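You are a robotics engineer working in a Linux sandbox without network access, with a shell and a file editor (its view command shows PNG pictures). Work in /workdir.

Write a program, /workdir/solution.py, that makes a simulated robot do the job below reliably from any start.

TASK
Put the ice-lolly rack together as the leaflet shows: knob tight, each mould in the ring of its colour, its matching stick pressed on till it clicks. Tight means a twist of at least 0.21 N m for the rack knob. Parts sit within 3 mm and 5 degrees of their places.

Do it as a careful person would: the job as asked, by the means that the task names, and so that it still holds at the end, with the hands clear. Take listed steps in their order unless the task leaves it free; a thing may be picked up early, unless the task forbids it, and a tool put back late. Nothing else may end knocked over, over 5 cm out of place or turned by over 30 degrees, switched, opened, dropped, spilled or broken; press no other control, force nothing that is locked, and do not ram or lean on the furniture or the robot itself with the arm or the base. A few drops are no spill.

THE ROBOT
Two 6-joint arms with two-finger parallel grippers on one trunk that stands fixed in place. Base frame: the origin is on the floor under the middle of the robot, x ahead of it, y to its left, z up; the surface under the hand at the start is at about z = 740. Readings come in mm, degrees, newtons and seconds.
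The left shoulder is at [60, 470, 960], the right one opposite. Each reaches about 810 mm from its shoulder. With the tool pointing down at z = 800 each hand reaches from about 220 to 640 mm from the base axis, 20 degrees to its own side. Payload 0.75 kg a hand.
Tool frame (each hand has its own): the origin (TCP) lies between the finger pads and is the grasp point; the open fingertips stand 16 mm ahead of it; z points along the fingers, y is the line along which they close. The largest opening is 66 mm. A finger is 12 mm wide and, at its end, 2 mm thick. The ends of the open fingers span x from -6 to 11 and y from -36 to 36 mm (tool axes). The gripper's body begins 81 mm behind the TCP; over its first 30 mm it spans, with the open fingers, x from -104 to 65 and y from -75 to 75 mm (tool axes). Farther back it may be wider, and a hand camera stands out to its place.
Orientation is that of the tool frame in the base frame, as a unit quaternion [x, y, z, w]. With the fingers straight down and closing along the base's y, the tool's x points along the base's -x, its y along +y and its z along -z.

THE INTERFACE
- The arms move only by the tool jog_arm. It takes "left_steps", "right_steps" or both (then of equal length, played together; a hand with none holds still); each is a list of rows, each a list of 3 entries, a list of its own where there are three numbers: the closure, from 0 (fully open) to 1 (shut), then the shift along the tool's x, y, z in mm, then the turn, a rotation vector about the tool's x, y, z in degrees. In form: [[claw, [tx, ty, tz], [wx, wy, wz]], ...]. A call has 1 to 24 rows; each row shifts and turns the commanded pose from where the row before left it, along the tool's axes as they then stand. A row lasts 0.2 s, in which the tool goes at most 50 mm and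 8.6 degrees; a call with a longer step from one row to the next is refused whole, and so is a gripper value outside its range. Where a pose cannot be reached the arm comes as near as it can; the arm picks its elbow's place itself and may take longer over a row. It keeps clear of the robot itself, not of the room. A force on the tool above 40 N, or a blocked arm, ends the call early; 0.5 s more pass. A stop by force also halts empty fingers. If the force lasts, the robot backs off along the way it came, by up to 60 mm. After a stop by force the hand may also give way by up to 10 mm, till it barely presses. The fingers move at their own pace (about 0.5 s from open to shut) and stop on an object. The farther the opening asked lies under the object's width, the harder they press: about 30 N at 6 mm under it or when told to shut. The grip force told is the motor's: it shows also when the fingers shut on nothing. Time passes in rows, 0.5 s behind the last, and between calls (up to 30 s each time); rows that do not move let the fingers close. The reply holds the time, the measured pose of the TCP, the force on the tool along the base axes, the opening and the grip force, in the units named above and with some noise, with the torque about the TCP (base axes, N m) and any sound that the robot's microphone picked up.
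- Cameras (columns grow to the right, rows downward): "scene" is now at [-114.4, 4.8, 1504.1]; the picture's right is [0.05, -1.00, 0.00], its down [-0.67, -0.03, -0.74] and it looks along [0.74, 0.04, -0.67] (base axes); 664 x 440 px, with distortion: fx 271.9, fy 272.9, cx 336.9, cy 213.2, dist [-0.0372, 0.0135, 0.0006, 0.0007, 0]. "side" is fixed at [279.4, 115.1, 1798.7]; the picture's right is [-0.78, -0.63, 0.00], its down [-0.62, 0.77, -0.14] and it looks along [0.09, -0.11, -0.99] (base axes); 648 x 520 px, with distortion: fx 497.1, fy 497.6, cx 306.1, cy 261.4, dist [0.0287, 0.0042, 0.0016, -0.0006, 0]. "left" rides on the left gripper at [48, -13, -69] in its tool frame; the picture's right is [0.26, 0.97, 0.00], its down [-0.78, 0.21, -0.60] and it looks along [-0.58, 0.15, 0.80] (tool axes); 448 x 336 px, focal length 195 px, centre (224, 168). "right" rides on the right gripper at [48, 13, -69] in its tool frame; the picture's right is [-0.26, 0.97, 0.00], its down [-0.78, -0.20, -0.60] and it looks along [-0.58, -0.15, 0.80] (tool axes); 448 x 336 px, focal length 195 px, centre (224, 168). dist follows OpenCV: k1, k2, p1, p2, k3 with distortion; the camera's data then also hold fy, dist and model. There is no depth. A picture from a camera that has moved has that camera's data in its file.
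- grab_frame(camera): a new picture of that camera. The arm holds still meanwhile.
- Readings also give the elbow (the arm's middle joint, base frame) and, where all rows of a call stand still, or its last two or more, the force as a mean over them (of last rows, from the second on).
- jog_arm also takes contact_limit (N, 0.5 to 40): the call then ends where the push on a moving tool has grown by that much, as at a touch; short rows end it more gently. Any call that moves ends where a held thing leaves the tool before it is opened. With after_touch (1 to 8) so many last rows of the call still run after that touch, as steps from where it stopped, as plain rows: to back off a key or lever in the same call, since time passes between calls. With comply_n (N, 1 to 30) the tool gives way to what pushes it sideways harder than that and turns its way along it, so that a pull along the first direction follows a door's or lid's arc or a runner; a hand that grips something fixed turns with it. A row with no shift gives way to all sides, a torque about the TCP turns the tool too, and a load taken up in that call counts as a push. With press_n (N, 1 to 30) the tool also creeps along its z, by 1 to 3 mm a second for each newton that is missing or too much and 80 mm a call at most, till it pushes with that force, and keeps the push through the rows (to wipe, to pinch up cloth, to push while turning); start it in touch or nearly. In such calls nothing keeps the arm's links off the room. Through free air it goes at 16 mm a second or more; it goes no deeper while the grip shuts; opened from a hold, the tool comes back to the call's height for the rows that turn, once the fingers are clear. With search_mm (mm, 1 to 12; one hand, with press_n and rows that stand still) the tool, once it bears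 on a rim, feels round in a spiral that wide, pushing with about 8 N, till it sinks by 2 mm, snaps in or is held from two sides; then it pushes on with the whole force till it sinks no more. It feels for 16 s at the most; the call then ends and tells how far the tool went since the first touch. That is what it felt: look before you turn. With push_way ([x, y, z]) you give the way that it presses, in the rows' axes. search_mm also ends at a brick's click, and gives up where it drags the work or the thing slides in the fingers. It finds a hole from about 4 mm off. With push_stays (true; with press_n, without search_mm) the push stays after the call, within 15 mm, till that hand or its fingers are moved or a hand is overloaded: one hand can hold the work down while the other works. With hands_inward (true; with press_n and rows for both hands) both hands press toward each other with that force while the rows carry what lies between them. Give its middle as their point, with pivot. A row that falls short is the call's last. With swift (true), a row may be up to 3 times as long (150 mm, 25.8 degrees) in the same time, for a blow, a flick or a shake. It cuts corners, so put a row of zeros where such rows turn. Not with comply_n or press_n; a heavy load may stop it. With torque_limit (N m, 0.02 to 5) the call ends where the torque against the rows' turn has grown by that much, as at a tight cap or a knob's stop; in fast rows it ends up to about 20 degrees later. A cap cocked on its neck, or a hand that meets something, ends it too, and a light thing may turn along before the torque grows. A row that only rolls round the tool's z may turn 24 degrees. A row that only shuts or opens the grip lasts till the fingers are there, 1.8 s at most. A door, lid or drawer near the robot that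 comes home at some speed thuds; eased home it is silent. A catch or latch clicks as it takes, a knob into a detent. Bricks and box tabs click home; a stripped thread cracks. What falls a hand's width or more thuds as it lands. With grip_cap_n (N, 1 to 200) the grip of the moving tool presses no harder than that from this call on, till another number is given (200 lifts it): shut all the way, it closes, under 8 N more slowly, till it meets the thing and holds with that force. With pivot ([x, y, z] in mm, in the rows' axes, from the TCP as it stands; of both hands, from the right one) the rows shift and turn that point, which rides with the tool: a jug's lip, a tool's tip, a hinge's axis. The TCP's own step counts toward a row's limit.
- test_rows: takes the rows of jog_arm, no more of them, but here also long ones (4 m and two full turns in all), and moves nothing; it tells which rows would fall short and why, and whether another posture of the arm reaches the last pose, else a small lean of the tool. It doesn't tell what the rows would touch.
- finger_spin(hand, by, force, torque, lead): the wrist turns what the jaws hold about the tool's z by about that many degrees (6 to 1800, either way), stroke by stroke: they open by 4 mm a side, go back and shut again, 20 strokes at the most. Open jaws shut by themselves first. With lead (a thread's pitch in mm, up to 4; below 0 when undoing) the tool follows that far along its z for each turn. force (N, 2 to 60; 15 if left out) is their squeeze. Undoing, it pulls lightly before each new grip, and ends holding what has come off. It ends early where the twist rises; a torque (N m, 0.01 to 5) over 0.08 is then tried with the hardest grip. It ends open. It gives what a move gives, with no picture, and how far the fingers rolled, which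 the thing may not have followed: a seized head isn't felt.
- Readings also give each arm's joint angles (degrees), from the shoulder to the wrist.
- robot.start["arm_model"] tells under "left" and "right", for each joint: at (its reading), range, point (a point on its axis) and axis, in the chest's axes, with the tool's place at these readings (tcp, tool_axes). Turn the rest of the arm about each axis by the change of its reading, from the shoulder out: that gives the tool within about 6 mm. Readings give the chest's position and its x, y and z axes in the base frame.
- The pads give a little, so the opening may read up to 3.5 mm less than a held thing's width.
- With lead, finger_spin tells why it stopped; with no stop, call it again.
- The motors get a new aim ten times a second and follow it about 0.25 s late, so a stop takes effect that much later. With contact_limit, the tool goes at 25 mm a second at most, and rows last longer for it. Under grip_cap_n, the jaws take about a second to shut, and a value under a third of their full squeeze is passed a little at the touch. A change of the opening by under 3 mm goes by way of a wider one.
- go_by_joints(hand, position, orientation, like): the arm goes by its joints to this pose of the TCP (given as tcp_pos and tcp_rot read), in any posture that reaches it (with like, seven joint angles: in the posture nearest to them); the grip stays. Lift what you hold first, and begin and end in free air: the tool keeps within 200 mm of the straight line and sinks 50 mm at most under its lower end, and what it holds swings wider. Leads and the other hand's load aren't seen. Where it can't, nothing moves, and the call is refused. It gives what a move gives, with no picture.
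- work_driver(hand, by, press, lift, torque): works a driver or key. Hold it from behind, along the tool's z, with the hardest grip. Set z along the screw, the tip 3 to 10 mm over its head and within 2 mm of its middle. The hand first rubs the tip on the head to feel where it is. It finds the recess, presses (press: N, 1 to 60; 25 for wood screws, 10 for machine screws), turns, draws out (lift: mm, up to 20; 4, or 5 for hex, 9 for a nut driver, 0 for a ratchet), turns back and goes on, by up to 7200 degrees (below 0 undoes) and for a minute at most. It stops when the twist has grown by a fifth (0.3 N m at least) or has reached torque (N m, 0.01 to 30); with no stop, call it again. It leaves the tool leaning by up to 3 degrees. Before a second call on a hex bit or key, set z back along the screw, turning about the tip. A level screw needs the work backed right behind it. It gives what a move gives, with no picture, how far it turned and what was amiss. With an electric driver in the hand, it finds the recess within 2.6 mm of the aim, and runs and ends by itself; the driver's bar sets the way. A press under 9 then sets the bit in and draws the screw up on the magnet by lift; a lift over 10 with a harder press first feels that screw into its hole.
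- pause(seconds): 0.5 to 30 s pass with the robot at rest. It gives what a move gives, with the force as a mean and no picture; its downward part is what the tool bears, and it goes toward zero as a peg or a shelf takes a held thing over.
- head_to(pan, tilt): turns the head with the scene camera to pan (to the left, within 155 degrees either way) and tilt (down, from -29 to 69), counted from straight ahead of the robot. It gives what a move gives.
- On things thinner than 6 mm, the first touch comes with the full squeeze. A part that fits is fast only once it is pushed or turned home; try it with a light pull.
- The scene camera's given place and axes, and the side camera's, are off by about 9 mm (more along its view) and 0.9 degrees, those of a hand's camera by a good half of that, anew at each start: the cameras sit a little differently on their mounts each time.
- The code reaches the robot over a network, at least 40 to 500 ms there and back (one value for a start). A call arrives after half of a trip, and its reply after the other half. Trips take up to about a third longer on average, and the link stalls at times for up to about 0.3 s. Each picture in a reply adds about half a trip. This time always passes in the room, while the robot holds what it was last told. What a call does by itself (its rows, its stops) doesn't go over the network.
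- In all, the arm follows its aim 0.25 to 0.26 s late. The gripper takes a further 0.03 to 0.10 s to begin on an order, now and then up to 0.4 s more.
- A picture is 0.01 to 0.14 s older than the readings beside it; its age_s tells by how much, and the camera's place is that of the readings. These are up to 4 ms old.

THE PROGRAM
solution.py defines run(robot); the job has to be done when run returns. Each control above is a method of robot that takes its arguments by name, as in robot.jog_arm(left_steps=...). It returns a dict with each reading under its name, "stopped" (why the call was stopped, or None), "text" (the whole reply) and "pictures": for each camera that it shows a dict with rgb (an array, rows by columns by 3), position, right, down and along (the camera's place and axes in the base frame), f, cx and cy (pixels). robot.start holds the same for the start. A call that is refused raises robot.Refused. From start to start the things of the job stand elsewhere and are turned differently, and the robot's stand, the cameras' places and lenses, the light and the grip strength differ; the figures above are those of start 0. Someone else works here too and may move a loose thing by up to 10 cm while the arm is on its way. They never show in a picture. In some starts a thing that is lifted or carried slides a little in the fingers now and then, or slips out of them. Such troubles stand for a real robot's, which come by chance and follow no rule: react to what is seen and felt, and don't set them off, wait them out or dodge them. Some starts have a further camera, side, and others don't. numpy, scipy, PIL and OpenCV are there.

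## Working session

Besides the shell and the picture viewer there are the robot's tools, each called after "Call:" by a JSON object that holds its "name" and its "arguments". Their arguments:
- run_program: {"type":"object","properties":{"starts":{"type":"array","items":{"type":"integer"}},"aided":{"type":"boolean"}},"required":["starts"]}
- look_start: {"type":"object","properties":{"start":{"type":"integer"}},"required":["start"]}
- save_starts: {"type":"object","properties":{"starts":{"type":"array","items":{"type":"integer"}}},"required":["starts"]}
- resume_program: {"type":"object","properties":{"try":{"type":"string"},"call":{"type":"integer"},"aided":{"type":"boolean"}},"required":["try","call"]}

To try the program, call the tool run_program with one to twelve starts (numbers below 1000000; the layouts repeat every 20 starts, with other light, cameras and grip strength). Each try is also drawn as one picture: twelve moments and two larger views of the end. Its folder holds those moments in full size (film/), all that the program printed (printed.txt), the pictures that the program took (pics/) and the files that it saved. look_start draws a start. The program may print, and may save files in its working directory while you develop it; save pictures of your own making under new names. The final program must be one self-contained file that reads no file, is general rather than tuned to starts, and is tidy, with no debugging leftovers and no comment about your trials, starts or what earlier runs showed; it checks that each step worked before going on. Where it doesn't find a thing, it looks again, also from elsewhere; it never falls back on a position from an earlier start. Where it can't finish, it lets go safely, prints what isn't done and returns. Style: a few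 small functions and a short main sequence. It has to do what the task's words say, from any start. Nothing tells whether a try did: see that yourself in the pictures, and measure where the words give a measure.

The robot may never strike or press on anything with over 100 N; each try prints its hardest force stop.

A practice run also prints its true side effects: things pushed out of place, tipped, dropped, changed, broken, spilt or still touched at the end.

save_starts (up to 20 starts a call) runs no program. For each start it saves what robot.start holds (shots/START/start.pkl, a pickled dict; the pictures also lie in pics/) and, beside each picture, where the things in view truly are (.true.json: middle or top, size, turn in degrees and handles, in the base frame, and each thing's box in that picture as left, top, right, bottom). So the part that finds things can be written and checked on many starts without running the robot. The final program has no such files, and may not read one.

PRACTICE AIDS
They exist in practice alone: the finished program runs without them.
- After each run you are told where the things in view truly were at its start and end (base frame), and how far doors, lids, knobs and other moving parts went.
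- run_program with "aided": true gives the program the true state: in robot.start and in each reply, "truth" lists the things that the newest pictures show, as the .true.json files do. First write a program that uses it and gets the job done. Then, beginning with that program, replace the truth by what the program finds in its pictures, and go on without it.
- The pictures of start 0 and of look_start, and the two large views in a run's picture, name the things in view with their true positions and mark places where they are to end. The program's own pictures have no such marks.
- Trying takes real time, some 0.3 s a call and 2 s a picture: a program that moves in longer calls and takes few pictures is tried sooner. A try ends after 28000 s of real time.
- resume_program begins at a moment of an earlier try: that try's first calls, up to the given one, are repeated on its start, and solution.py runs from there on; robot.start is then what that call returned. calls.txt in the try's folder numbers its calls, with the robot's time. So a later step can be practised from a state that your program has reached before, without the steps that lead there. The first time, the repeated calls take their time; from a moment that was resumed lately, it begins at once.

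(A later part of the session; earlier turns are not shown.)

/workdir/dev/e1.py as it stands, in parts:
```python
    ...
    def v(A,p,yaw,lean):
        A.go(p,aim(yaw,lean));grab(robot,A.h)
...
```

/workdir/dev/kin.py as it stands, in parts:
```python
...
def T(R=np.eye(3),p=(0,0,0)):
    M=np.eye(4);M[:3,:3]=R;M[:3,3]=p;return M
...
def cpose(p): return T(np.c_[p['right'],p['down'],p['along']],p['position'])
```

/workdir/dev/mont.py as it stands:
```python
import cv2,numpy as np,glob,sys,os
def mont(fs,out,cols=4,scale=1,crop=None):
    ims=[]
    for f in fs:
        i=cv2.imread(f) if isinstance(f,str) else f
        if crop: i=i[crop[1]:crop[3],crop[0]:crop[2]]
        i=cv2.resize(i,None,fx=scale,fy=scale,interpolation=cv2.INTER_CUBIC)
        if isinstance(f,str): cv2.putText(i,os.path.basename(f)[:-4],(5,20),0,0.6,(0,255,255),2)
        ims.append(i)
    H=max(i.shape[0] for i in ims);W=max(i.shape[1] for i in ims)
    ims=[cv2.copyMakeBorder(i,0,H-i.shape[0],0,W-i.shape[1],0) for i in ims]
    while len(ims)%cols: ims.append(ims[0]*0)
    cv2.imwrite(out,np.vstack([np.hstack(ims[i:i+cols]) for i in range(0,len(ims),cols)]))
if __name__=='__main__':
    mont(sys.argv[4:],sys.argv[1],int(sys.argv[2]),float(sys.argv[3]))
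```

View /workdir/v/a.png

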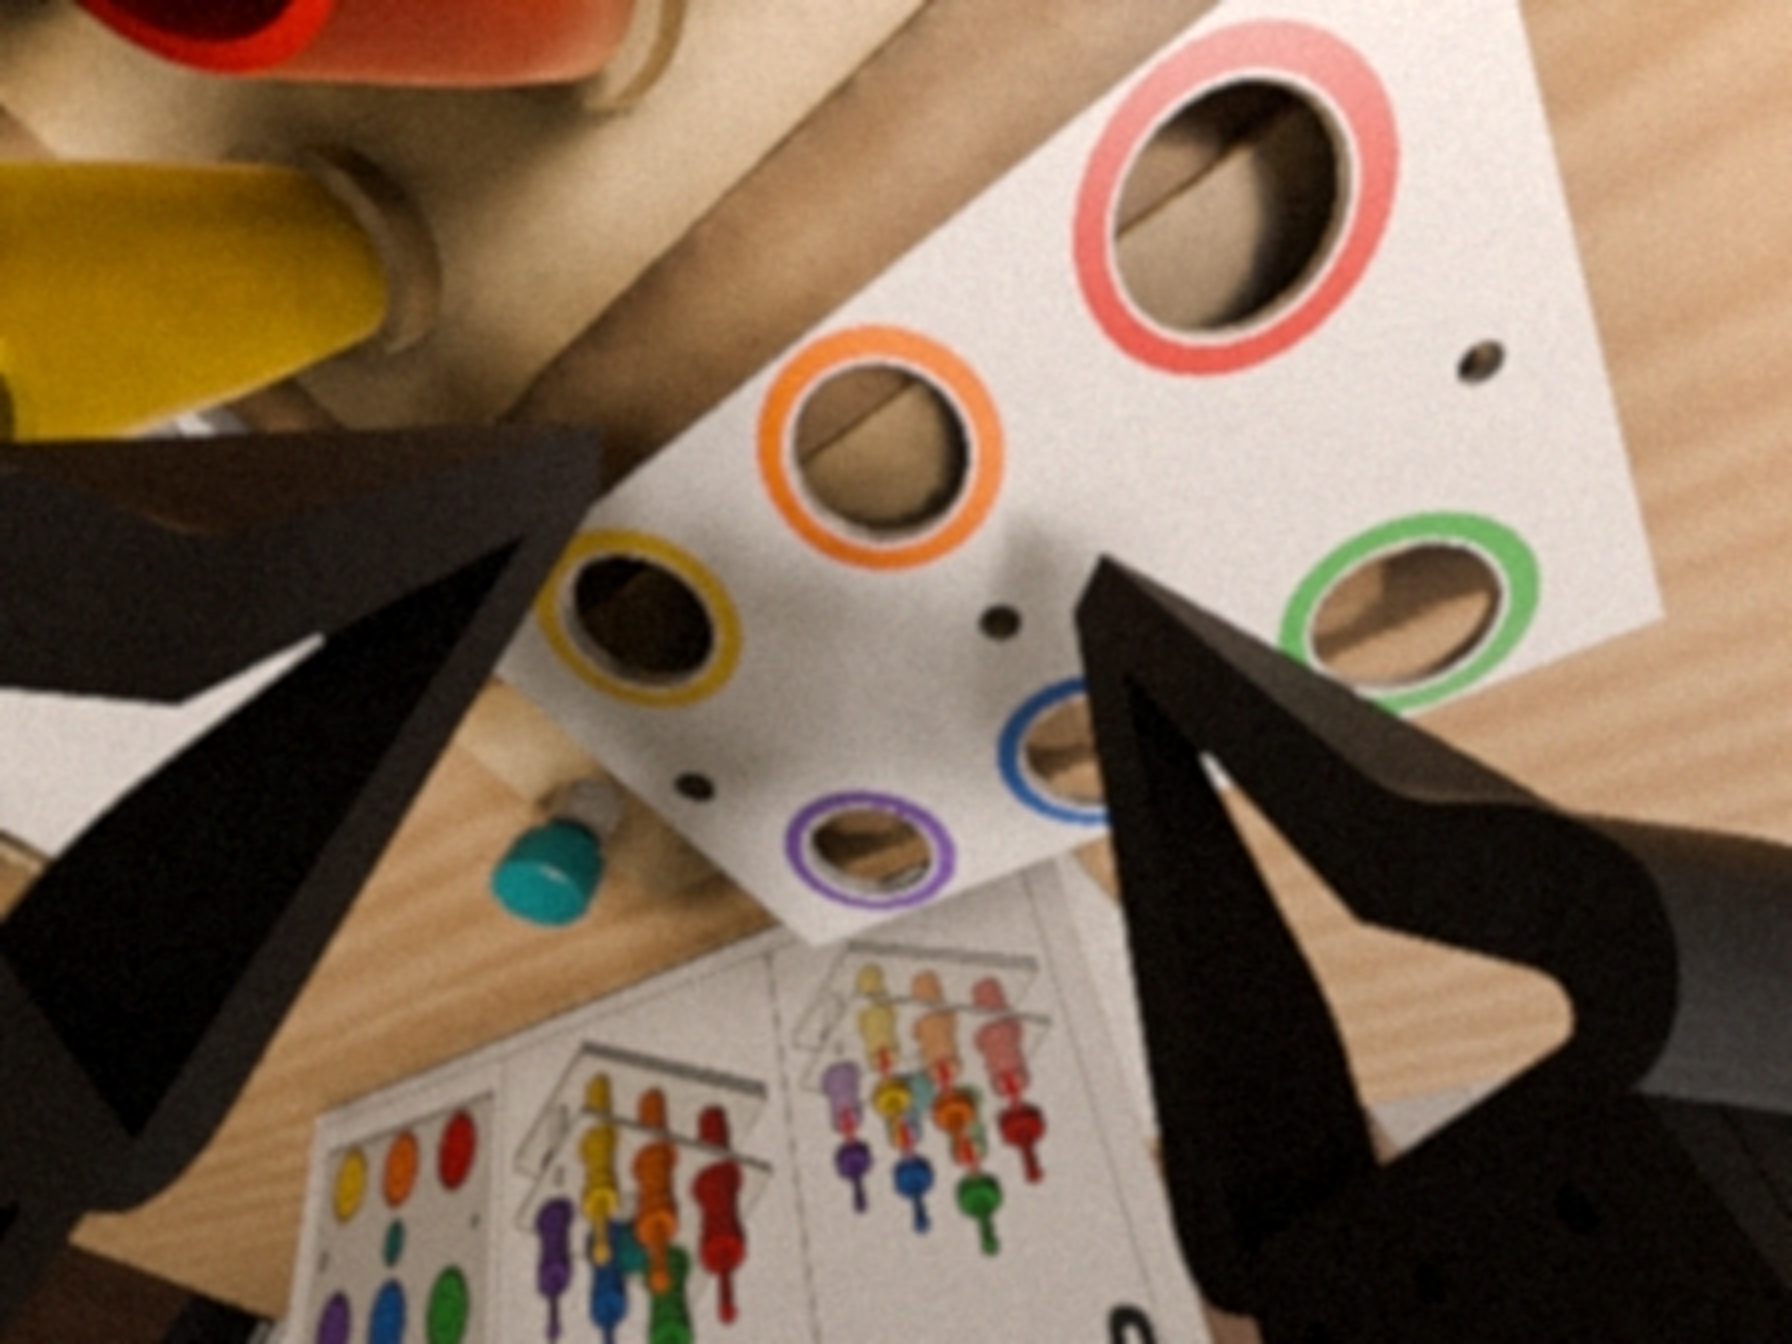

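```bash
cd /workdir/dev; cat > meas.py <<'EOF'
import cv2,numpy as np,json
from kin import *
from scipy.optimize import least_squares
from scipy.ndimage import gaussian_filter1d
np.set_printoptions(precision=2,suppress=True,linewidth=200)
def load(f):
    p=json.load(open(f+'.json'));p['rgb']=cv2.imread(f+'.png')[...,::-1].copy();return p
def proj(p,C,P):
    Q=(P-C[:3,3])@C[:3,:3];x=Q[...,:2]/Q[...,2:]
    if 'dist' in p:
        k1,k2,p1,p2,_=p['dist'];r=(x**2).sum(-1,keepdims=True);a,b=x[...,:1],x[...,1:]
        x=x*(1+k1*r+k2*r*r)+np.concatenate([2*p1*a*b+p2*(r+2*a*a),p1*(r+2*b*b)+2*p2*a*b],-1)
    return x*[p['f'],p.get('fy',p['f'])]+[p['cx']-.5,p['cy']-.5]
def dT(v): return T(Rot.from_rotvec(v[3:]).as_matrix(),v[:3])
def pnp(p,P,uv,C0):
    r=least_squares(lambda v:(proj(p,C0@dT(v),np.array(P,float))-uv).ravel(),np.zeros(6),x_scale=[1,1,1,.01,.01,.01]);print('pnp res',np.abs(r.fun).max());return C0@dT(r.x)
def rect(p,C,z,x0,x1,y0,y1,s=5):
    X,Y=np.meshgrid(np.arange(x1,x0,-1/s),np.arange(y1,y0,-1/s),indexing='ij')
    u=proj(p,C,np.dstack([X,Y,X*0+z])).astype(np.float32)
    im=cv2.remap(p['rgb'],u[...,0],u[...,1],cv2.INTER_CUBIC)[...,::-1].copy()
    return im
EOF
cat > g1.py <<'EOF'
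from meas import *
p=load('../runs/003_start0/pics/004_left')
cv2.imwrite('../v/a.png',cv2.resize(p['rgb'][40:240,100:340,::-1],None,fx=6,fy=6,interpolation=cv2.INTER_CUBIC))
p=load('../runs/002_start0/pics/006_side')
im=rect(p,cpose(p),773,540,720,90,370,5)
cv2.imwrite('../v/b.png',im)
EOF
python3 g1.py
```

```text
(no output)
```

View /workdir/v/b.png

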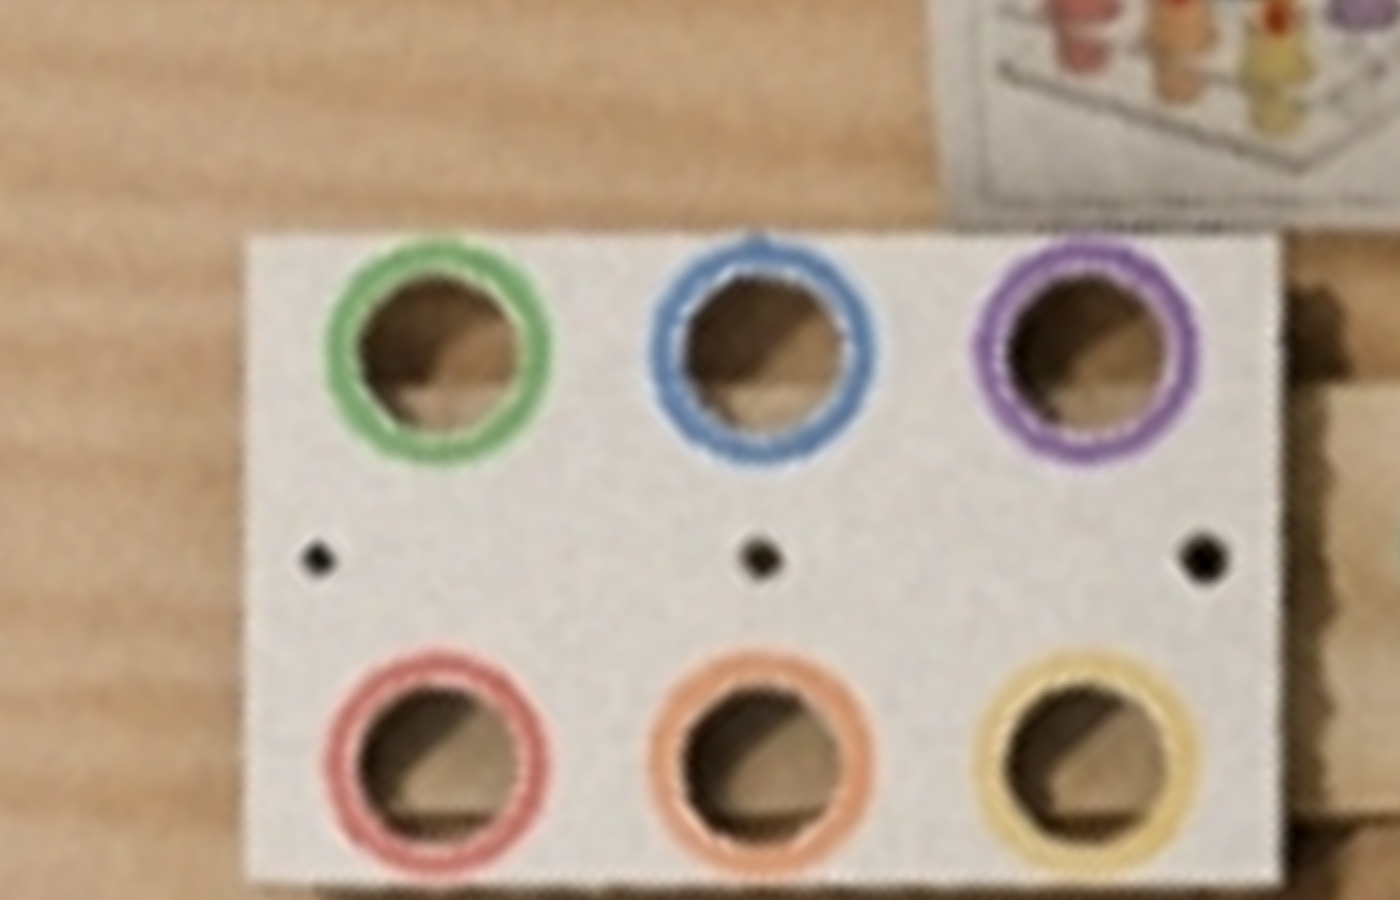

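```bash
cd /workdir/dev; cat >> meas.py <<'EOF'
def circ(c,r,n=48,a0=0,a1=360):
    a=np.radians(np.linspace(a0,a1,n,endpoint=False));d=np.c_[np.cos(a),np.sin(a),0*a]
    return np.array(c)+r*d, np.c_[-d[:,1],d[:,0],0*a]
def line(a,b,n=30):
    a,b=np.array(a,float),np.array(b,float);t=(np.arange(n)[:,None]+.5)/n
    return a+t*(b-a),np.tile((b-a)/np.linalg.norm(b-a),(n,1))
def cat(L): return [np.concatenate(x) for x in zip(*L)]
def find(p,C,P,Tn,reach,pol=None,dark=60,gmin=6):
    img=cv2.GaussianBlur(p['rgb'].astype(np.float32),(0,0),0.5)
    u=proj(p,C,P);t=proj(p,C,P+0.1*Tn)-u;t/=np.linalg.norm(t,axis=1,keepdims=True);n=np.c_[-t[:,1],t[:,0]]
    s=np.arange(-reach-3,reach+3.01,.25)
    pr=0
    for k in (-1,0,1):
        q=(u[:,None]+s[None,:,None]*n[:,None]+k*t[:,None]).astype(np.float32)
        pr=pr+cv2.remap(img,q[...,0],q[...,1],cv2.INTER_LINEAR)/3
    d=gaussian_filter1d(pr,2,axis=1,order=1)*4
    g=np.linalg.norm(d,axis=2)
    if pol is not None: g=g*((d.sum(2)*np.reshape(pol,(-1,1)))>=0)
    v=pr.max(2);ok=(np.roll(v,8,1)>dark)&(np.roll(v,-8,1)>dark)
    pk=(g>=np.roll(g,1,1))&(g>np.roll(g,-1,1))&(np.abs(s)<=reach)&ok
    sc=g*pk*np.exp(-.5*(s/reach)**2)
    i=sc.argmax(1);r=np.arange(len(u));i=np.clip(i,1,len(s)-2)
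    a,b,c=g[r,i-1],g[r,i],g[r,i+1];off=s[i]+.25*.5*(a-c)/np.minimum(a-2*b+c,-1e-6)
    H,W=img.shape[:2]
    good=(sc[r,i]>gmin)&(u[:,0]>4)&(u[:,0]<W-5)&(u[:,1]>4)&(u[:,1]<H-5)&(((P-C[:3,3])@C[:3,2])>10)
    return u+off[:,None]*n,n,good
def fitpose(p,C,P,Tn,pol=None,reaches=(8,5,3,2,1.5),**k):
    for R in reaches:
        e,n,g=find(p,C,P,Tn,R,pol,**k)
        r=least_squares(lambda v:np.r_[((proj(p,C@dT(v),P[g])-e[g])*n[g]).sum(1),v*[.02,.02,.02,2,2,2]],np.zeros(6),x_scale=[1,1,1,.01,.01,.01],loss='cauchy',f_scale=R/5)
        C=C@dT(r.x)
    return C,g.sum(),np.median(np.abs(r.fun))
def draw(p,C,P,s=3,col=(0,255,0),im=None):
    if im is None: im=cv2.resize(p['rgb'][...,::-1],None,fx=s,fy=s,interpolation=cv2.INTER_CUBIC)
    P=P[((P-C[:3,3])@C[:3,2])>10]
    for u in (proj(p,C,P)+.5)*s-.5:
        if np.abs(u).max()<1e4: cv2.circle(im,(int(u[0]*16),int(u[1]*16)),10,col,-1,cv2.LINE_AA,4)
    return im
RING={'red':(-42,66),'orange':(-42,0),'yellow':(-42,-66),'green':(42,66),'blue':(42,0),'purple':(42,-66)}
def plate(r0=23,r1=17.5):
    L=[];pol=[]
    for c in RING.values():
        L+=[circ((*c,0),r0,60)];pol+=[1]*60
    K=[(-66,-105,0),(66,-105,0),(66,105,0),(-66,105,0)]
    for i in range(4): L.append(line(K[i],K[(i+1)%4],40));pol+=[-1]*40
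    return cat(L)+[np.array(pol)]
EOF
cat > g1.py <<'EOF'
from meas import *
from mont import mont
P,Tn,pol=plate()
X=T(np.eye(3),[627,230,773])
ims=[]
p=load('../runs/002_start0/pics/015_left')
C0=np.linalg.inv(X)@cpose(p)
uv=np.array([[1235,200],[880,447],[640,620],[1410,615],[872,850],[1000,622],[1480,361],[695,787]])/4-.5
C=pnp(p,[(-42,66,0),(-42,0,0),(-42,-66,0),(42,66,0),(42,-66,0),(0,0,0),(0,90,0),(0,-90,0)],uv,C0)
C,n,e=fitpose(p,C,P,Tn,pol,reaches=(3,2,1.5,1));print(n,e)
D=np.linalg.inv(C0)@C;print(D)
cv2.imwrite('../v/a.png',draw(p,C,P,4))
cv2.imwrite('../v/b.png',rect(p,C,0,-75,75,-115,115,7))
EOF
python3 g1.py
```

```text
pnp res 1.8650573697635195
417 0.22912453174998182
[[ 1.    0.07 -0.05  9.06]
 [-0.07  1.   -0.   -4.83]
 [ 0.05  0.    1.   -6.61]
 [ 0.    0.    0.    1.  ]]
```

View /workdir/v/b.png

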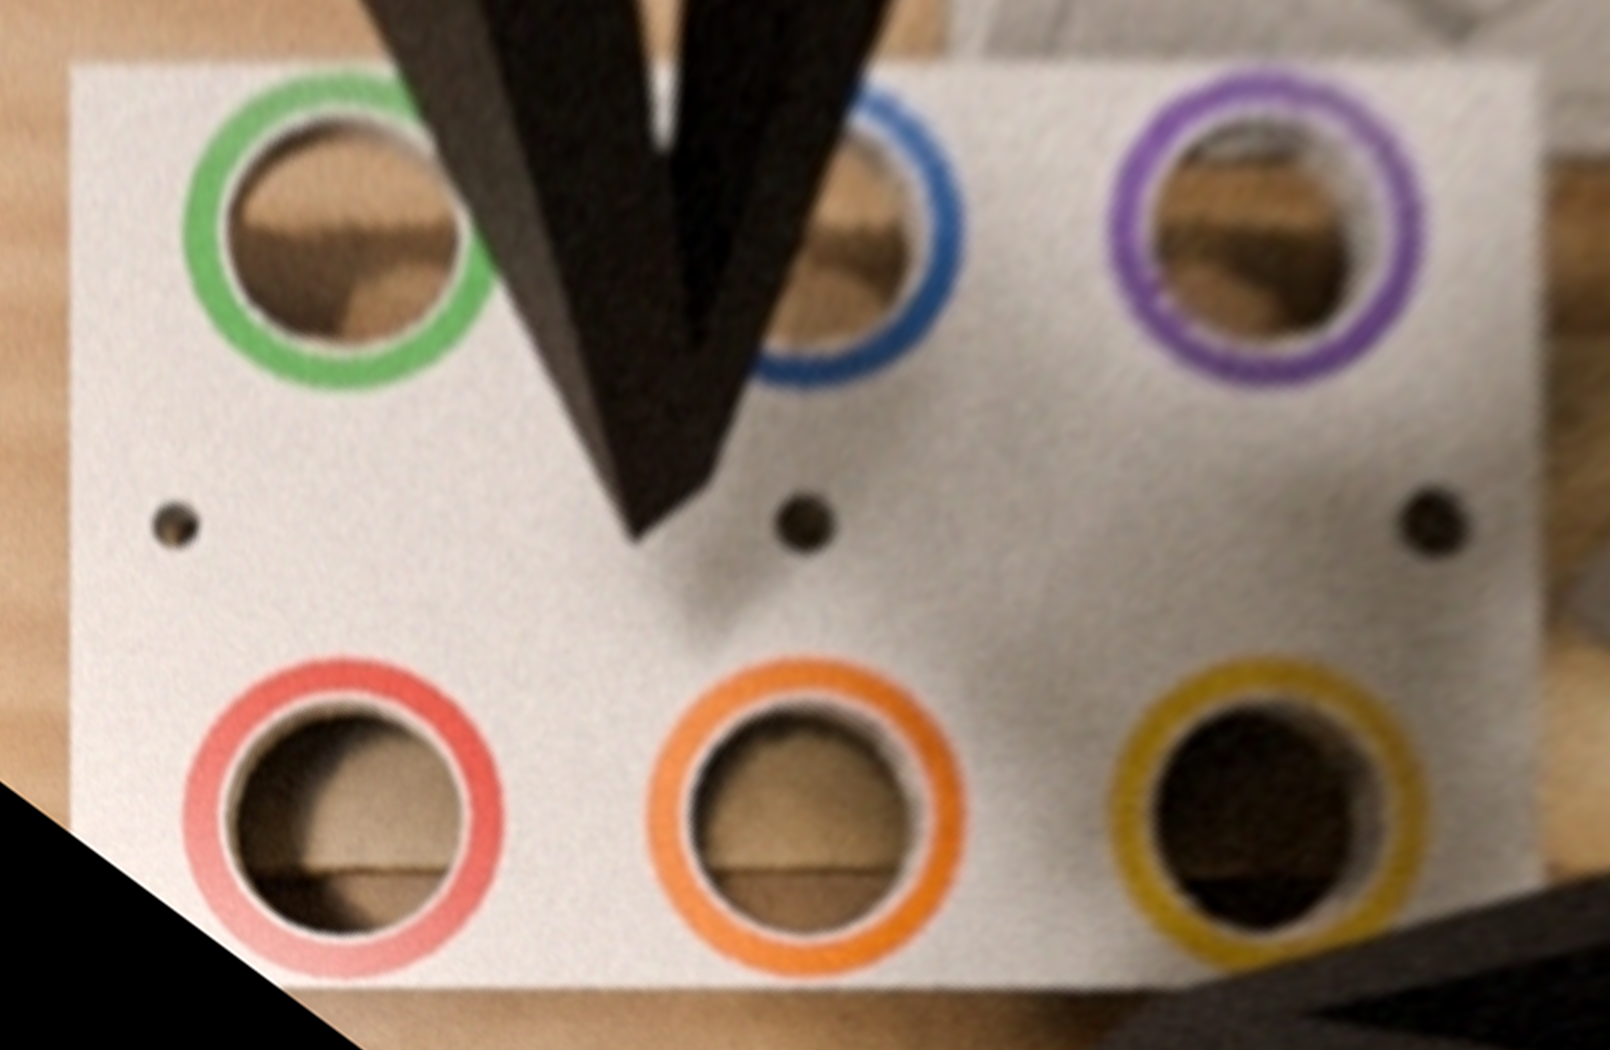

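```bash
cd /workdir/dev; cat > col.py <<'EOF'
from meas import *
import glob
for cam in ['scene','left','right']:
  for s in range(20):
    p=load(f'../shots/{s}/pics/000_{cam}');tr=json.load(open(f'../shots/{s}/pics/000_{cam}.true.json'))['things']
    im=cv2.GaussianBlur(p['rgb'].astype(np.float32),(0,0),0.7);hsv=cv2.cvtColor(im/255,cv2.COLOR_RGB2HSV)
    out=f'{cam:5s} {s:2d} '
    for t in tr:
        l,tp,r,b=t['box'];H=hsv[tp:b+1,l:r+1].reshape(-1,3);I=im[tp:b+1,l:r+1].reshape(-1,3)
        if len(H)<30: continue
        if t['name']=='lolly stand':
            k=I.min(1)>np.percentile(I.min(1),80);out+='W %3d %3d %3d '%tuple(np.median(I[k],0))
    D={}
    for t in tr:
        l,tp,r,b=t['box'];H=hsv[tp:b+1,l:r+1].reshape(-1,3)
        c=t['name'].split()[0]
        h0={'red':0,'orange':25,'yellow':48,'green':115,'blue':212,'purple':275,'rack':178}.get(c)
        if h0 is None: continue
        dh=(H[:,0]-h0+180)%360-180
        k=(np.abs(dh)<(14 if h0<60 else 30))&(H[:,1]>(0.7 if h0<60 else 0.4))&(H[:,2]>.2)
        if k.sum()>8: D.setdefault(c,[]).append(np.c_[dh[k]+h0,H[k,1:]])
    for c in ['red','orange','yellow','green','blue','purple','rack']:
        if c in D: m=np.median(np.vstack(D[c]),0);out+='%s %3d %.2f %.2f|'%(c[0],*m)
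    m=np.median(hsv[(hsv[...,0]>15)&(hsv[...,0]<50)&(hsv[...,1]>.25)&(hsv[...,2]>.4)],0);out+=' wood %3d %.2f %.2f'%tuple(m)
    out+=' noise %.1f'%np.median(np.abs(p['rgb']-im))
    print(out)
EOF
python3 col.py; python3 mont.py ../v/a.png 5 0.85 $(for s in $(seq 0 19); do echo ../shots/$s/pics/000_left.png; done)
```

```text
scene  0 W 224 209 197 r   6 0.89 0.55|o  23 0.90 0.55|y  39 0.84 0.52|g 100 0.62 0.41|b 211 0.65 0.43|p 284 0.47 0.38|r 171 0.52 0.43| wood  28 0.46 0.59 noise 0.7
scene  1 W 189 187 185 r   7 0.94 0.37|o  24 0.93 0.45|y  42 0.87 0.42|g 106 0.60 0.36|b 212 0.68 0.40|p 271 0.50 0.34|r 177 0.63 0.49| wood  31 0.42 0.60 noise 0.5
scene  2 W 211 209 202 r   7 0.95 0.38|o  25 0.91 0.48|y  43 0.88 0.44|g 106 0.62 0.39|b 211 0.67 0.41|p 271 0.48 0.37|r 175 0.64 0.50| wood  32 0.44 0.62 noise 1.0
scene  3 W 207 205 199 r   7 0.88 0.42|o  25 0.89 0.49|y  43 0.83 0.48|g 101 0.61 0.35|b 211 0.63 0.43|p 271 0.47 0.39|r 174 0.57 0.48| wood  32 0.41 0.55 noise 0.6
scene  4 W 202 201 201 r   6 0.93 0.34|o  25 0.92 0.47|y  43 0.88 0.45|g 109 0.58 0.40|b 213 0.70 0.41|p 271 0.47 0.35|r 178 0.61 0.48| wood  30 0.40 0.59 noise 0.8
scene  5 W 200 198 195 r   7 0.90 0.39|o  24 0.89 0.50|y  42 0.87 0.44|g 102 0.58 0.41|b 212 0.60 0.41|p 273 0.46 0.44|r 172 0.51 0.49| wood  31 0.40 0.56 noise 0.6Traceback (most recent call last):
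  File "/workdir/dev/col.py", line 9, in <module>
    l,tp,r,b=t['box'];H=hsv[tp:b+1,l:r+1].reshape(-1,3);I=im[tp:b+1,l:r+1].reshape(-1,3)
             ~^^^^^^^
KeyError: 'box'
```

View /workdir/v/a.png

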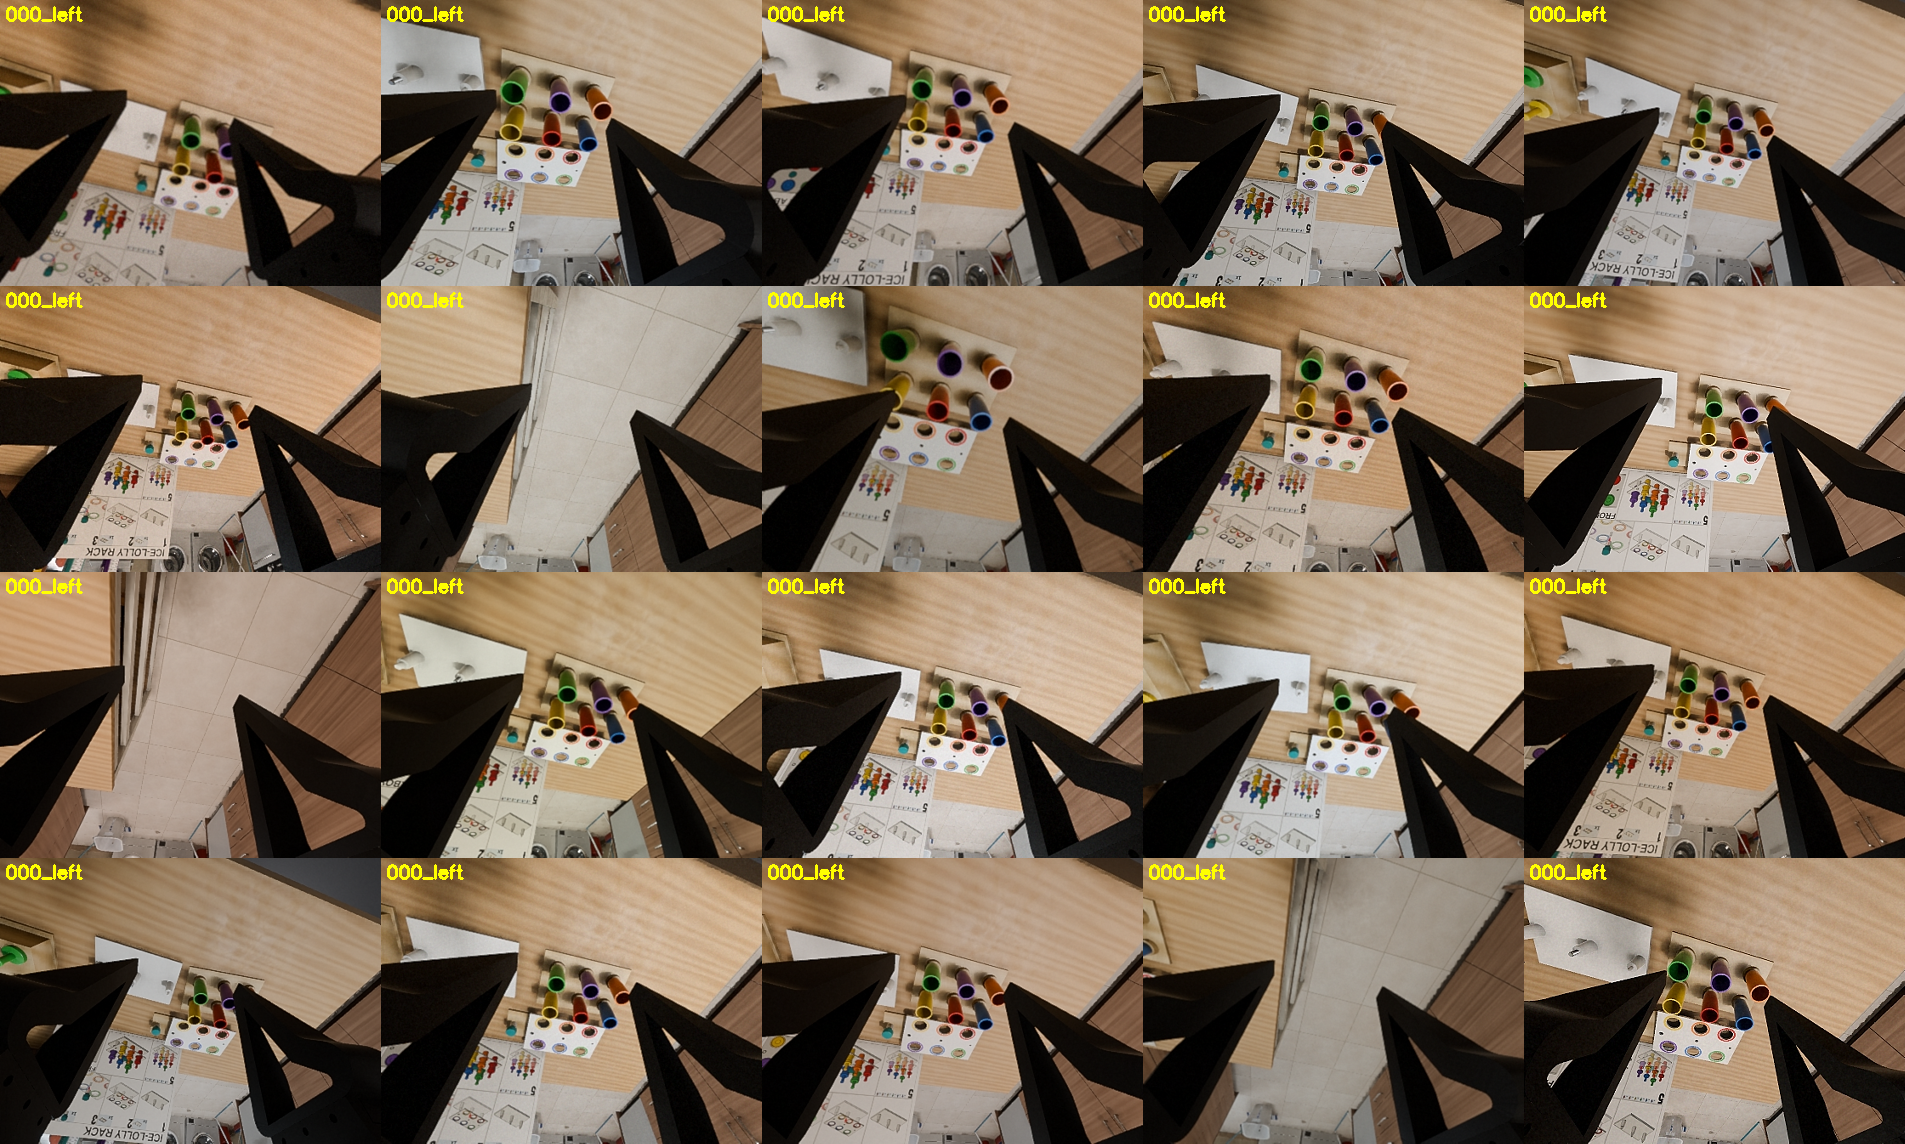

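```bash
cd /workdir/dev; sed -i "s/\['things'\]$/['things'];tr=[t for t in tr if 'box' in t]/" col.py; python3 col.py | tail -n +7 | cut -c1-190
```

```text
scene  6 W 215 214 211 r   8 0.92 0.42|o  25 0.91 0.52|y  42 0.84 0.45|g 106 0.55 0.43|b 211 0.66 0.42|p 279 0.44 0.29|r 176 0.57 0.55| wood  32 0.41 0.65 noise 1.2
scene  7 W 233 228 219 r   6 0.93 0.47|o  25 0.92 0.58|y  41 0.89 0.47|g 105 0.65 0.49|b 210 0.69 0.46|p 278 0.48 0.40|r 170 0.59 0.61| wood  32 0.48 0.72 noise 0.6
scene  8 W 185 193 194 r   8 0.92 0.37|o  26 0.90 0.42|y  46 0.85 0.39|g 106 0.60 0.33|b 212 0.66 0.41|p 262 0.47 0.36|r 177 0.59 0.49| wood  36 0.39 0.52 noise 0.8
scene  9 W 251 254 254 r   5 0.90 0.49|o  26 0.92 0.64|y  44 0.89 0.52|g 107 0.55 0.44|b 213 0.61 0.55|p 265 0.50 0.45|r 180 0.55 0.72| wood  32 0.36 0.64 noise 0.8
scene 10 W 215 213 211 r   7 0.92 0.42|o  25 0.90 0.49|y  41 0.86 0.49|g 104 0.60 0.39|b 211 0.65 0.40|r 172 0.57 0.53| wood  30 0.43 0.62 noise 1.0
scene 11 W 197 198 197 r   7 0.92 0.38|o  25 0.93 0.44|y  44 0.88 0.43|g 104 0.60 0.36|b 211 0.68 0.39|p 269 0.50 0.36|r 174 0.65 0.49| wood  32 0.41 0.60 noise 0.7
scene 12 W 211 211 211 r   5 0.93 0.34|o  26 0.91 0.51|y  42 0.86 0.43|g 109 0.60 0.38|b 212 0.70 0.48|p 266 0.51 0.41|r 179 0.58 0.54| wood  31 0.38 0.59 noise 1.1
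scene 13 W 201 199 193 r   7 0.94 0.42|o  25 0.91 0.51|y  42 0.89 0.41|g 107 0.61 0.39|b 210 0.66 0.40|p 273 0.48 0.35|r 174 0.59 0.52| wood  32 0.43 0.60 noise 0.6
scene 14 W 187 182 172 r   7 0.95 0.34|o  24 0.91 0.45|y  42 0.87 0.38|g 104 0.64 0.36|b 209 0.66 0.34|p 277 0.49 0.35|r 167 0.61 0.46| wood  32 0.48 0.54 noise 1.1
scene 15 W 206 202 199 r   7 0.88 0.39|o  24 0.89 0.51|y  42 0.84 0.47|g 102 0.60 0.35|b 212 0.65 0.40|p 276 0.47 0.34|r 178 0.49 0.33| wood  29 0.41 0.56 noise 0.6
scene 16 W 205 202 198 r   6 0.94 0.39|o  24 0.93 0.48|y  42 0.88 0.44|g 108 0.59 0.40|b 211 0.70 0.42|p 272 0.51 0.35|r 175 0.63 0.50| wood  31 0.43 0.61 noise 0.6
scene 17 W 188 188 185 r   7 0.93 0.39|o  24 0.91 0.46|y  42 0.89 0.41|g 107 0.58 0.39|b 211 0.67 0.41|p 278 0.45 0.23|r 175 0.57 0.51| wood  31 0.41 0.56 noise 0.8
scene 18 W 198 189 182 r   8 0.94 0.39|o  23 0.91 0.45|y  41 0.86 0.46|g 100 0.62 0.35|b 212 0.69 0.36|p 274 0.48 0.36|r 169 0.55 0.42| wood  29 0.45 0.56 noise 0.9
scene 19 W 195 197 196 r   7 0.93 0.38|o  25 0.91 0.45|y  43 0.92 0.36|g 108 0.64 0.33|b 212 0.68 0.42|p 266 0.49 0.36|r 179 0.66 0.51| wood  33 0.40 0.60 noise 0.5
left   0 W 202 191 183 r  10 0.96 0.33|y  39 0.95 0.40|g 103 0.60 0.40|p 277 0.48 0.28|r 175 0.61 0.47| wood  29 0.38 0.73 noise 0.9
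left   1 W 184 186 185 r   6 0.85 0.45|o  26 0.95 0.45|y  44 0.98 0.40|g 111 0.56 0.45|b 215 0.61 0.42|p 266 0.51 0.33|r 179 0.69 0.52| wood  32 0.31 0.71 noise 0.6
left   2 W 199 192 187 r   7 0.87 0.47|o  25 0.94 0.42|y  42 0.95 0.43|g 106 0.54 0.44|b 213 0.65 0.39|p 268 0.49 0.29|r 177 0.57 0.41| wood  30 0.36 0.72 noise 0.7
left   3 W 184 183 181 r   6 0.86 0.38|o  25 0.97 0.41|y  42 0.97 0.37|g 108 0.54 0.39|b 215 0.59 0.32|p 265 0.49 0.28|r 179 0.70 0.49| wood  31 0.33 0.68 noise 0.7
left   4 W 186 186 187 r   9 0.91 0.36|o  25 0.96 0.43|y  44 0.92 0.51|g 116 0.63 0.46|b 215 0.66 0.37|p 265 0.48 0.31|r 181 0.66 0.49| wood  30 0.34 0.65 noise 0.6
left   5 W 209 196 185 r   9 0.95 0.38|o  23 0.97 0.48|y  38 0.96 0.45|g 106 0.68 0.46|b 212 0.61 0.36|p 285 0.43 0.27|r 172 0.60 0.51| wood  29 0.41 0.73 noise 1.1
left   6  wood  32 0.35 0.74 noise 0.7
left   7 W 171 169 163 r   7 0.84 0.46|o  26 0.92 0.44|y  41 0.94 0.41|g  98 0.76 0.27|b 214 0.51 0.41|p 279 0.50 0.28| wood  31 0.33 0.66 noise 0.7
left   8 W 194 183 171 r   7 0.84 0.48|o  24 0.96 0.44|y  40 0.96 0.43|g 105 0.52 0.48|b 213 0.57 0.37|p 276 0.44 0.25|r 174 0.66 0.49| wood  30 0.39 0.73 noise 1.2
left   9 W 219 215 212 r   3 0.87 0.40|o  25 0.89 0.51|y  41 0.98 0.49|g 110 0.56 0.36|b 218 0.52 0.28|p 268 0.47 0.28|r 179 0.56 0.60| wood  30 0.35 0.74 noise 0.6
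left  10  wood  26 0.45 0.50 noise 0.5
left  11 W 209 208 194 r   9 0.89 0.43|o  24 0.99 0.42|y  42 0.98 0.40|g 103 0.53 0.48|b 210 0.66 0.32|p 270 0.46 0.30|r 173 0.68 0.52| wood  34 0.39 0.72 noise 0.5
left  12 W 219 217 216 r   5 0.86 0.42|o  25 0.89 0.41|y  43 0.97 0.46|g 109 0.50 0.45|b 216 0.57 0.31|p 262 0.52 0.30|r 180 0.62 0.59| wood  30 0.34 0.74 noise 1.0
left  13 W 214 219 223 r   6 0.83 0.45|o  26 0.98 0.50|y  44 0.93 0.47|g 112 0.49 0.41|p 259 0.51 0.27|r 181 0.64 0.60| wood  33 0.38 0.64 noise 0.7
left  14 W 198 185 170 r  11 0.98 0.34|o  23 0.96 0.44|y  40 0.96 0.41|g  98 0.59 0.40|b 211 0.62 0.35|p 285 0.46 0.25|r 169 0.64 0.46| wood  30 0.44 0.71 noise 0.8
left  15 W 185 185 184 r  11 0.97 0.29|y  42 0.96 0.38|g 114 0.69 0.38|p 267 0.44 0.27|r 180 0.63 0.48| wood  31 0.35 0.62 noise 0.5
left  16 W 194 192 188 r   7 0.85 0.44|o  24 0.97 0.44|y  41 0.97 0.41|g 107 0.51 0.44|b 215 0.61 0.36|p 266 0.50 0.30|r 180 0.68 0.51| wood  31 0.34 0.74 noise 0.9
left  17 W 187 180 176 r   6 0.85 0.41|o  24 0.98 0.45|y  40 0.96 0.41|g 104 0.51 0.43|b 215 0.55 0.35|p 273 0.42 0.31|r 176 0.62 0.50| wood  29 0.34 0.69 noise 0.6
left  18 b 211 0.55 0.30| wood  32 0.39 0.67 noise 0.5
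left  19 W 200 193 186 r   6 0.88 0.36|o  25 0.97 0.45|y  41 0.98 0.40|g 109 0.55 0.42|b 214 0.59 0.37|p 265 0.48 0.26| wood  30 0.34 0.72 noise 1.2
right  0 W 203 201 196 r   7 0.94 0.46|o  25 0.75 0.62|y  42 0.93 0.43|g  97 0.68 0.31|b 210 0.77 0.58|p 270 0.51 0.49| wood  33 0.48 0.58 noise 1.0
right  1 o  23 0.89 0.33| wood  30 0.38 0.63 noise 0.7
right  2 W 203 199 194 o  26 0.90 0.69|y  45 0.84 0.66|g 100 0.67 0.33|b 210 0.73 0.61|p 269 0.51 0.48| wood  33 0.46 0.63 noise 0.6
right  3 W 192 189 186 r   5 0.95 0.56|o  25 0.89 0.68|y  44 0.90 0.50|g 117 0.63 0.49|b 209 0.80 0.60|p 267 0.53 0.49| wood  32 0.47 0.59 noise 0.7
right  4 W 218 215 213 r   5 0.97 0.56|y  44 0.83 0.62|g 115 0.61 0.58|b 210 0.77 0.66|p 268 0.53 0.55| wood  31 0.43 0.69 noise 1.1
right  5 W 211 204 194 r   6 0.94 0.55|y  41 0.99 0.49|g  94 0.71 0.33|b 208 0.76 0.59|p 276 0.51 0.47| wood  32 0.49 0.62 noise 0.4
right  6 W 186 188 187 o  24 0.74 0.36|y  44 0.80 0.49|g 114 0.56 0.44|b 212 0.68 0.55|p 267 0.48 0.44|r 178 0.54 0.48| wood  34 0.39 0.60 noise 0.5
right  7 W 219 201 188 r  10 0.99 0.34|o  22 0.83 0.41|y  37 0.97 0.42|g  97 0.76 0.32|p 289 0.48 0.42| wood  29 0.50 0.71 noise 0.6
right  8 W 180 180 178 o  24 0.99 0.39|y  45 0.80 0.54|g 108 0.62 0.33|b 212 0.74 0.52|p 266 0.48 0.37| wood  33 0.43 0.56 noise 1.0
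right  9 W 222 216 212 o  23 0.75 0.61|y  42 0.85 0.62|g 107 0.70 0.41|b 211 0.64 0.66|p 273 0.50 0.47| wood  30 0.44 0.65 noise 1.0
right 10 W 201 196 190 r  11 0.99 0.34|o  24 0.95 0.42|y  43 0.84 0.60|g 101 0.64 0.37|b 211 0.74 0.50|p 274 0.47 0.36| wood  31 0.45 0.65 noise 1.1
right 11 W 201 199 196 r   7 0.97 0.55|o  26 0.79 0.55|y  45 0.85 0.57|g 114 0.63 0.52|b 209 0.77 0.61|p 269 0.53 0.48| wood  33 0.46 0.59 noise 0.6
right 12 W 207 204 203 r   4 0.98 0.43|y  43 0.88 0.58|g 115 0.60 0.53|b 210 0.78 0.58|p 270 0.44 0.42| wood  31 0.39 0.64 noise 0.8
right 13 W 193 192 190 o  26 0.89 0.60|y  44 0.80 0.54|g 113 0.63 0.46|b 211 0.73 0.57|p 268 0.50 0.43| wood  33 0.46 0.59 noise 1.0
right 14 W 182 192 192 y  48 0.86 0.52|g 103 0.73 0.34|p 268 0.52 0.41| wood  38 0.44 0.56 noise 0.5
right 15 W 225 213 206 r   5 0.98 0.48|o  21 0.83 0.37|y  39 0.91 0.49|g  98 0.68 0.33|b 210 0.82 0.51| wood  29 0.47 0.66 noise 0.8
right 16 W 198 197 195 r   6 0.96 0.58|o  26 0.92 0.63|y  45 0.85 0.53|g 116 0.61 0.49|b 210 0.77 0.59|p 268 0.53 0.50| wood  32 0.45 0.58 noise 0.8
right 17 W 209 199 193 o  24 0.89 0.65|y  42 0.82 0.60|g 104 0.65 0.35|b 211 0.73 0.59|p 275 0.50 0.46| wood  30 0.47 0.66 noise 0.5
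right 18 W 208 201 195 o  24 0.89 0.60|y  43 0.83 0.64|g  99 0.67 0.34|b 210 0.75 0.57|p 273 0.51 0.44| wood  31 0.45 0.65 noise 0.6
right 19 W 212 211 209 o  25 0.89 0.60|y  45 0.84 0.66|g  98 0.74 0.30|b 212 0.73 0.64|p 265 0.50 0.38| wood  32 0.42 0.65 noise 0.5
```

```bash
cd /workdir/dev; cat > g2.py <<'EOF'
from meas import *
from mont import mont
import pickle
P,Tn,pol=plate(22.8)
X=T(np.eye(3),[627,230,773])
D0=T(Rot.from_matrix([[1,.07,-.05],[-.07,1,0],[.05,0,1]]).as_matrix(),[9,-4.8,-6.6])
ims=[];res={}
fs=['002_start0/pics/%03d_left'%i for i in (8,10,13,15,17,19,27)]+['003_start0/pics/%03d_left'%i for i in (4,6,8,10,13,15,18)]
def score(p,C):
    e,n,g=find(p,C,P,Tn,2,pol,gmin=10);return g.sum()
rng=np.random.default_rng(0)
for f in fs:
    p=load('../runs/'+f);C0=np.linalg.inv(X)@cpose(p)
    best=None
    for k in range(8):
        C=C0@D0@dT(rng.normal(size=6)*[4,4,4,.02,.02,.02]*(k>0))
        C,n,e=fitpose(p,C,P,Tn,pol,reaches=(14,8,5,3,2,1.5))
        if best is None or n/(e+.2)>best[0]: best=(n/(e+.2),C,n,e)
    _,C,n,e=best
    D=np.linalg.inv(C0)@C;print(f,n,round(e,2),D[:3,3],Rot.from_matrix(D[:3,:3]).as_rotvec(degrees=True),'world',C[:3,3]-C0[:3,3],Rot.from_matrix(C[:3,:3]@C0[:3,:3].T).as_rotvec(degrees=True))
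    ims.append(draw(p,C,P,1));res[f]=C
pickle.dump(res,open('plateposes.pkl','wb'))
mont(ims,'../v/a.png',4)
EOF
time python3 g2.py
```

```text
002_start0/pics/008_left 460 0.13 [  7.83   8.98 -10.56] [ 2.87 -1.59 -3.99] world [-1.15  7.92 13.76] [-4.27  1.85  2.24]
002_start0/pics/010_left 433 0.17 [11.88  8.75 -9.72] [ 2.3  -2.52 -3.59] world [-1.83 11.89 12.94] [-4.61  1.15  1.39]
002_start0/pics/013_left 436 0.17 [ 11.61   4.46 -10.82] [-1.87 -2.88 -2.81] world [ 4.57 11.17 11.22] [-4.31  0.94  0.44]
002_start0/pics/015_left 419 0.15 [ 8.9  -5.47 -6.62] [-0.05 -2.77 -3.72] world [-1.12 12.13  2.12] [-3.51  2.66  1.45]
002_start0/pics/017_left 397 0.16 [ 11.12   5.2  -10.07] [-1.91 -2.6  -3.  ] world [ 5.12 10.15 11.08] [-4.25  0.87  0.75]
002_start0/pics/019_left 405 0.16 [10.93  3.75 -9.71] [-1.69 -2.67 -3.07] world [ 4.47 10.47  9.91] [-4.19  1.1   0.85]
002_start0/pics/027_left 497 0.17 [  9.    14.57 -10.46] [ 4.96  0.06 -1.49] world [-3.34  9.52 17.34] [-4.4   2.37  1.37]
003_start0/pics/004_left 433 0.18 [11.8   9.11 -9.99] [ 2.31 -2.47 -3.54] world [-1.65 11.88 13.35] [-4.54  1.21  1.37]
003_start0/pics/006_left 421 0.2 [12.25  9.46 -9.15] [ 2.35 -2.57 -3.56] world [-1.02 12.51 12.86] [-4.64  1.22  1.33]
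003_start0/pics/008_left 365 0.1 [11.07 10.32 -8.94] [ 2.21 -1.42 -4.26] world [-1.76 11.42 13.24] [-4.43  1.19  2.  ]
003_start0/pics/010_left 303 0.14 [ 10.56   7.89 -10.52] [ 0.17 -1.22 -4.58] world [-0.04 11.87 11.98] [-4.08  1.42  1.94]
003_start0/pics/013_left 394 0.15 [ 8.95  2.21 -9.82] [-2.38 -1.59 -3.62] world [3.76 9.22 9.07] [-4.04  0.75  2.1 ]
003_start0/pics/015_left 344 0.16 [  6.34   2.31 -11.5 ] [-3.8   0.29 -2.26] world [4.93 8.29 9.21] [-3.95  0.47  1.96]
003_start0/pics/018_left 307 0.1 [ 7.39 15.32 -8.37] [ 4.95  0.47 -1.68] world [-5.11  9.18 15.77] [-4.93  0.73  1.64]
real	0m38.711s
user	0m36.524s
sys	0m2.352s
```

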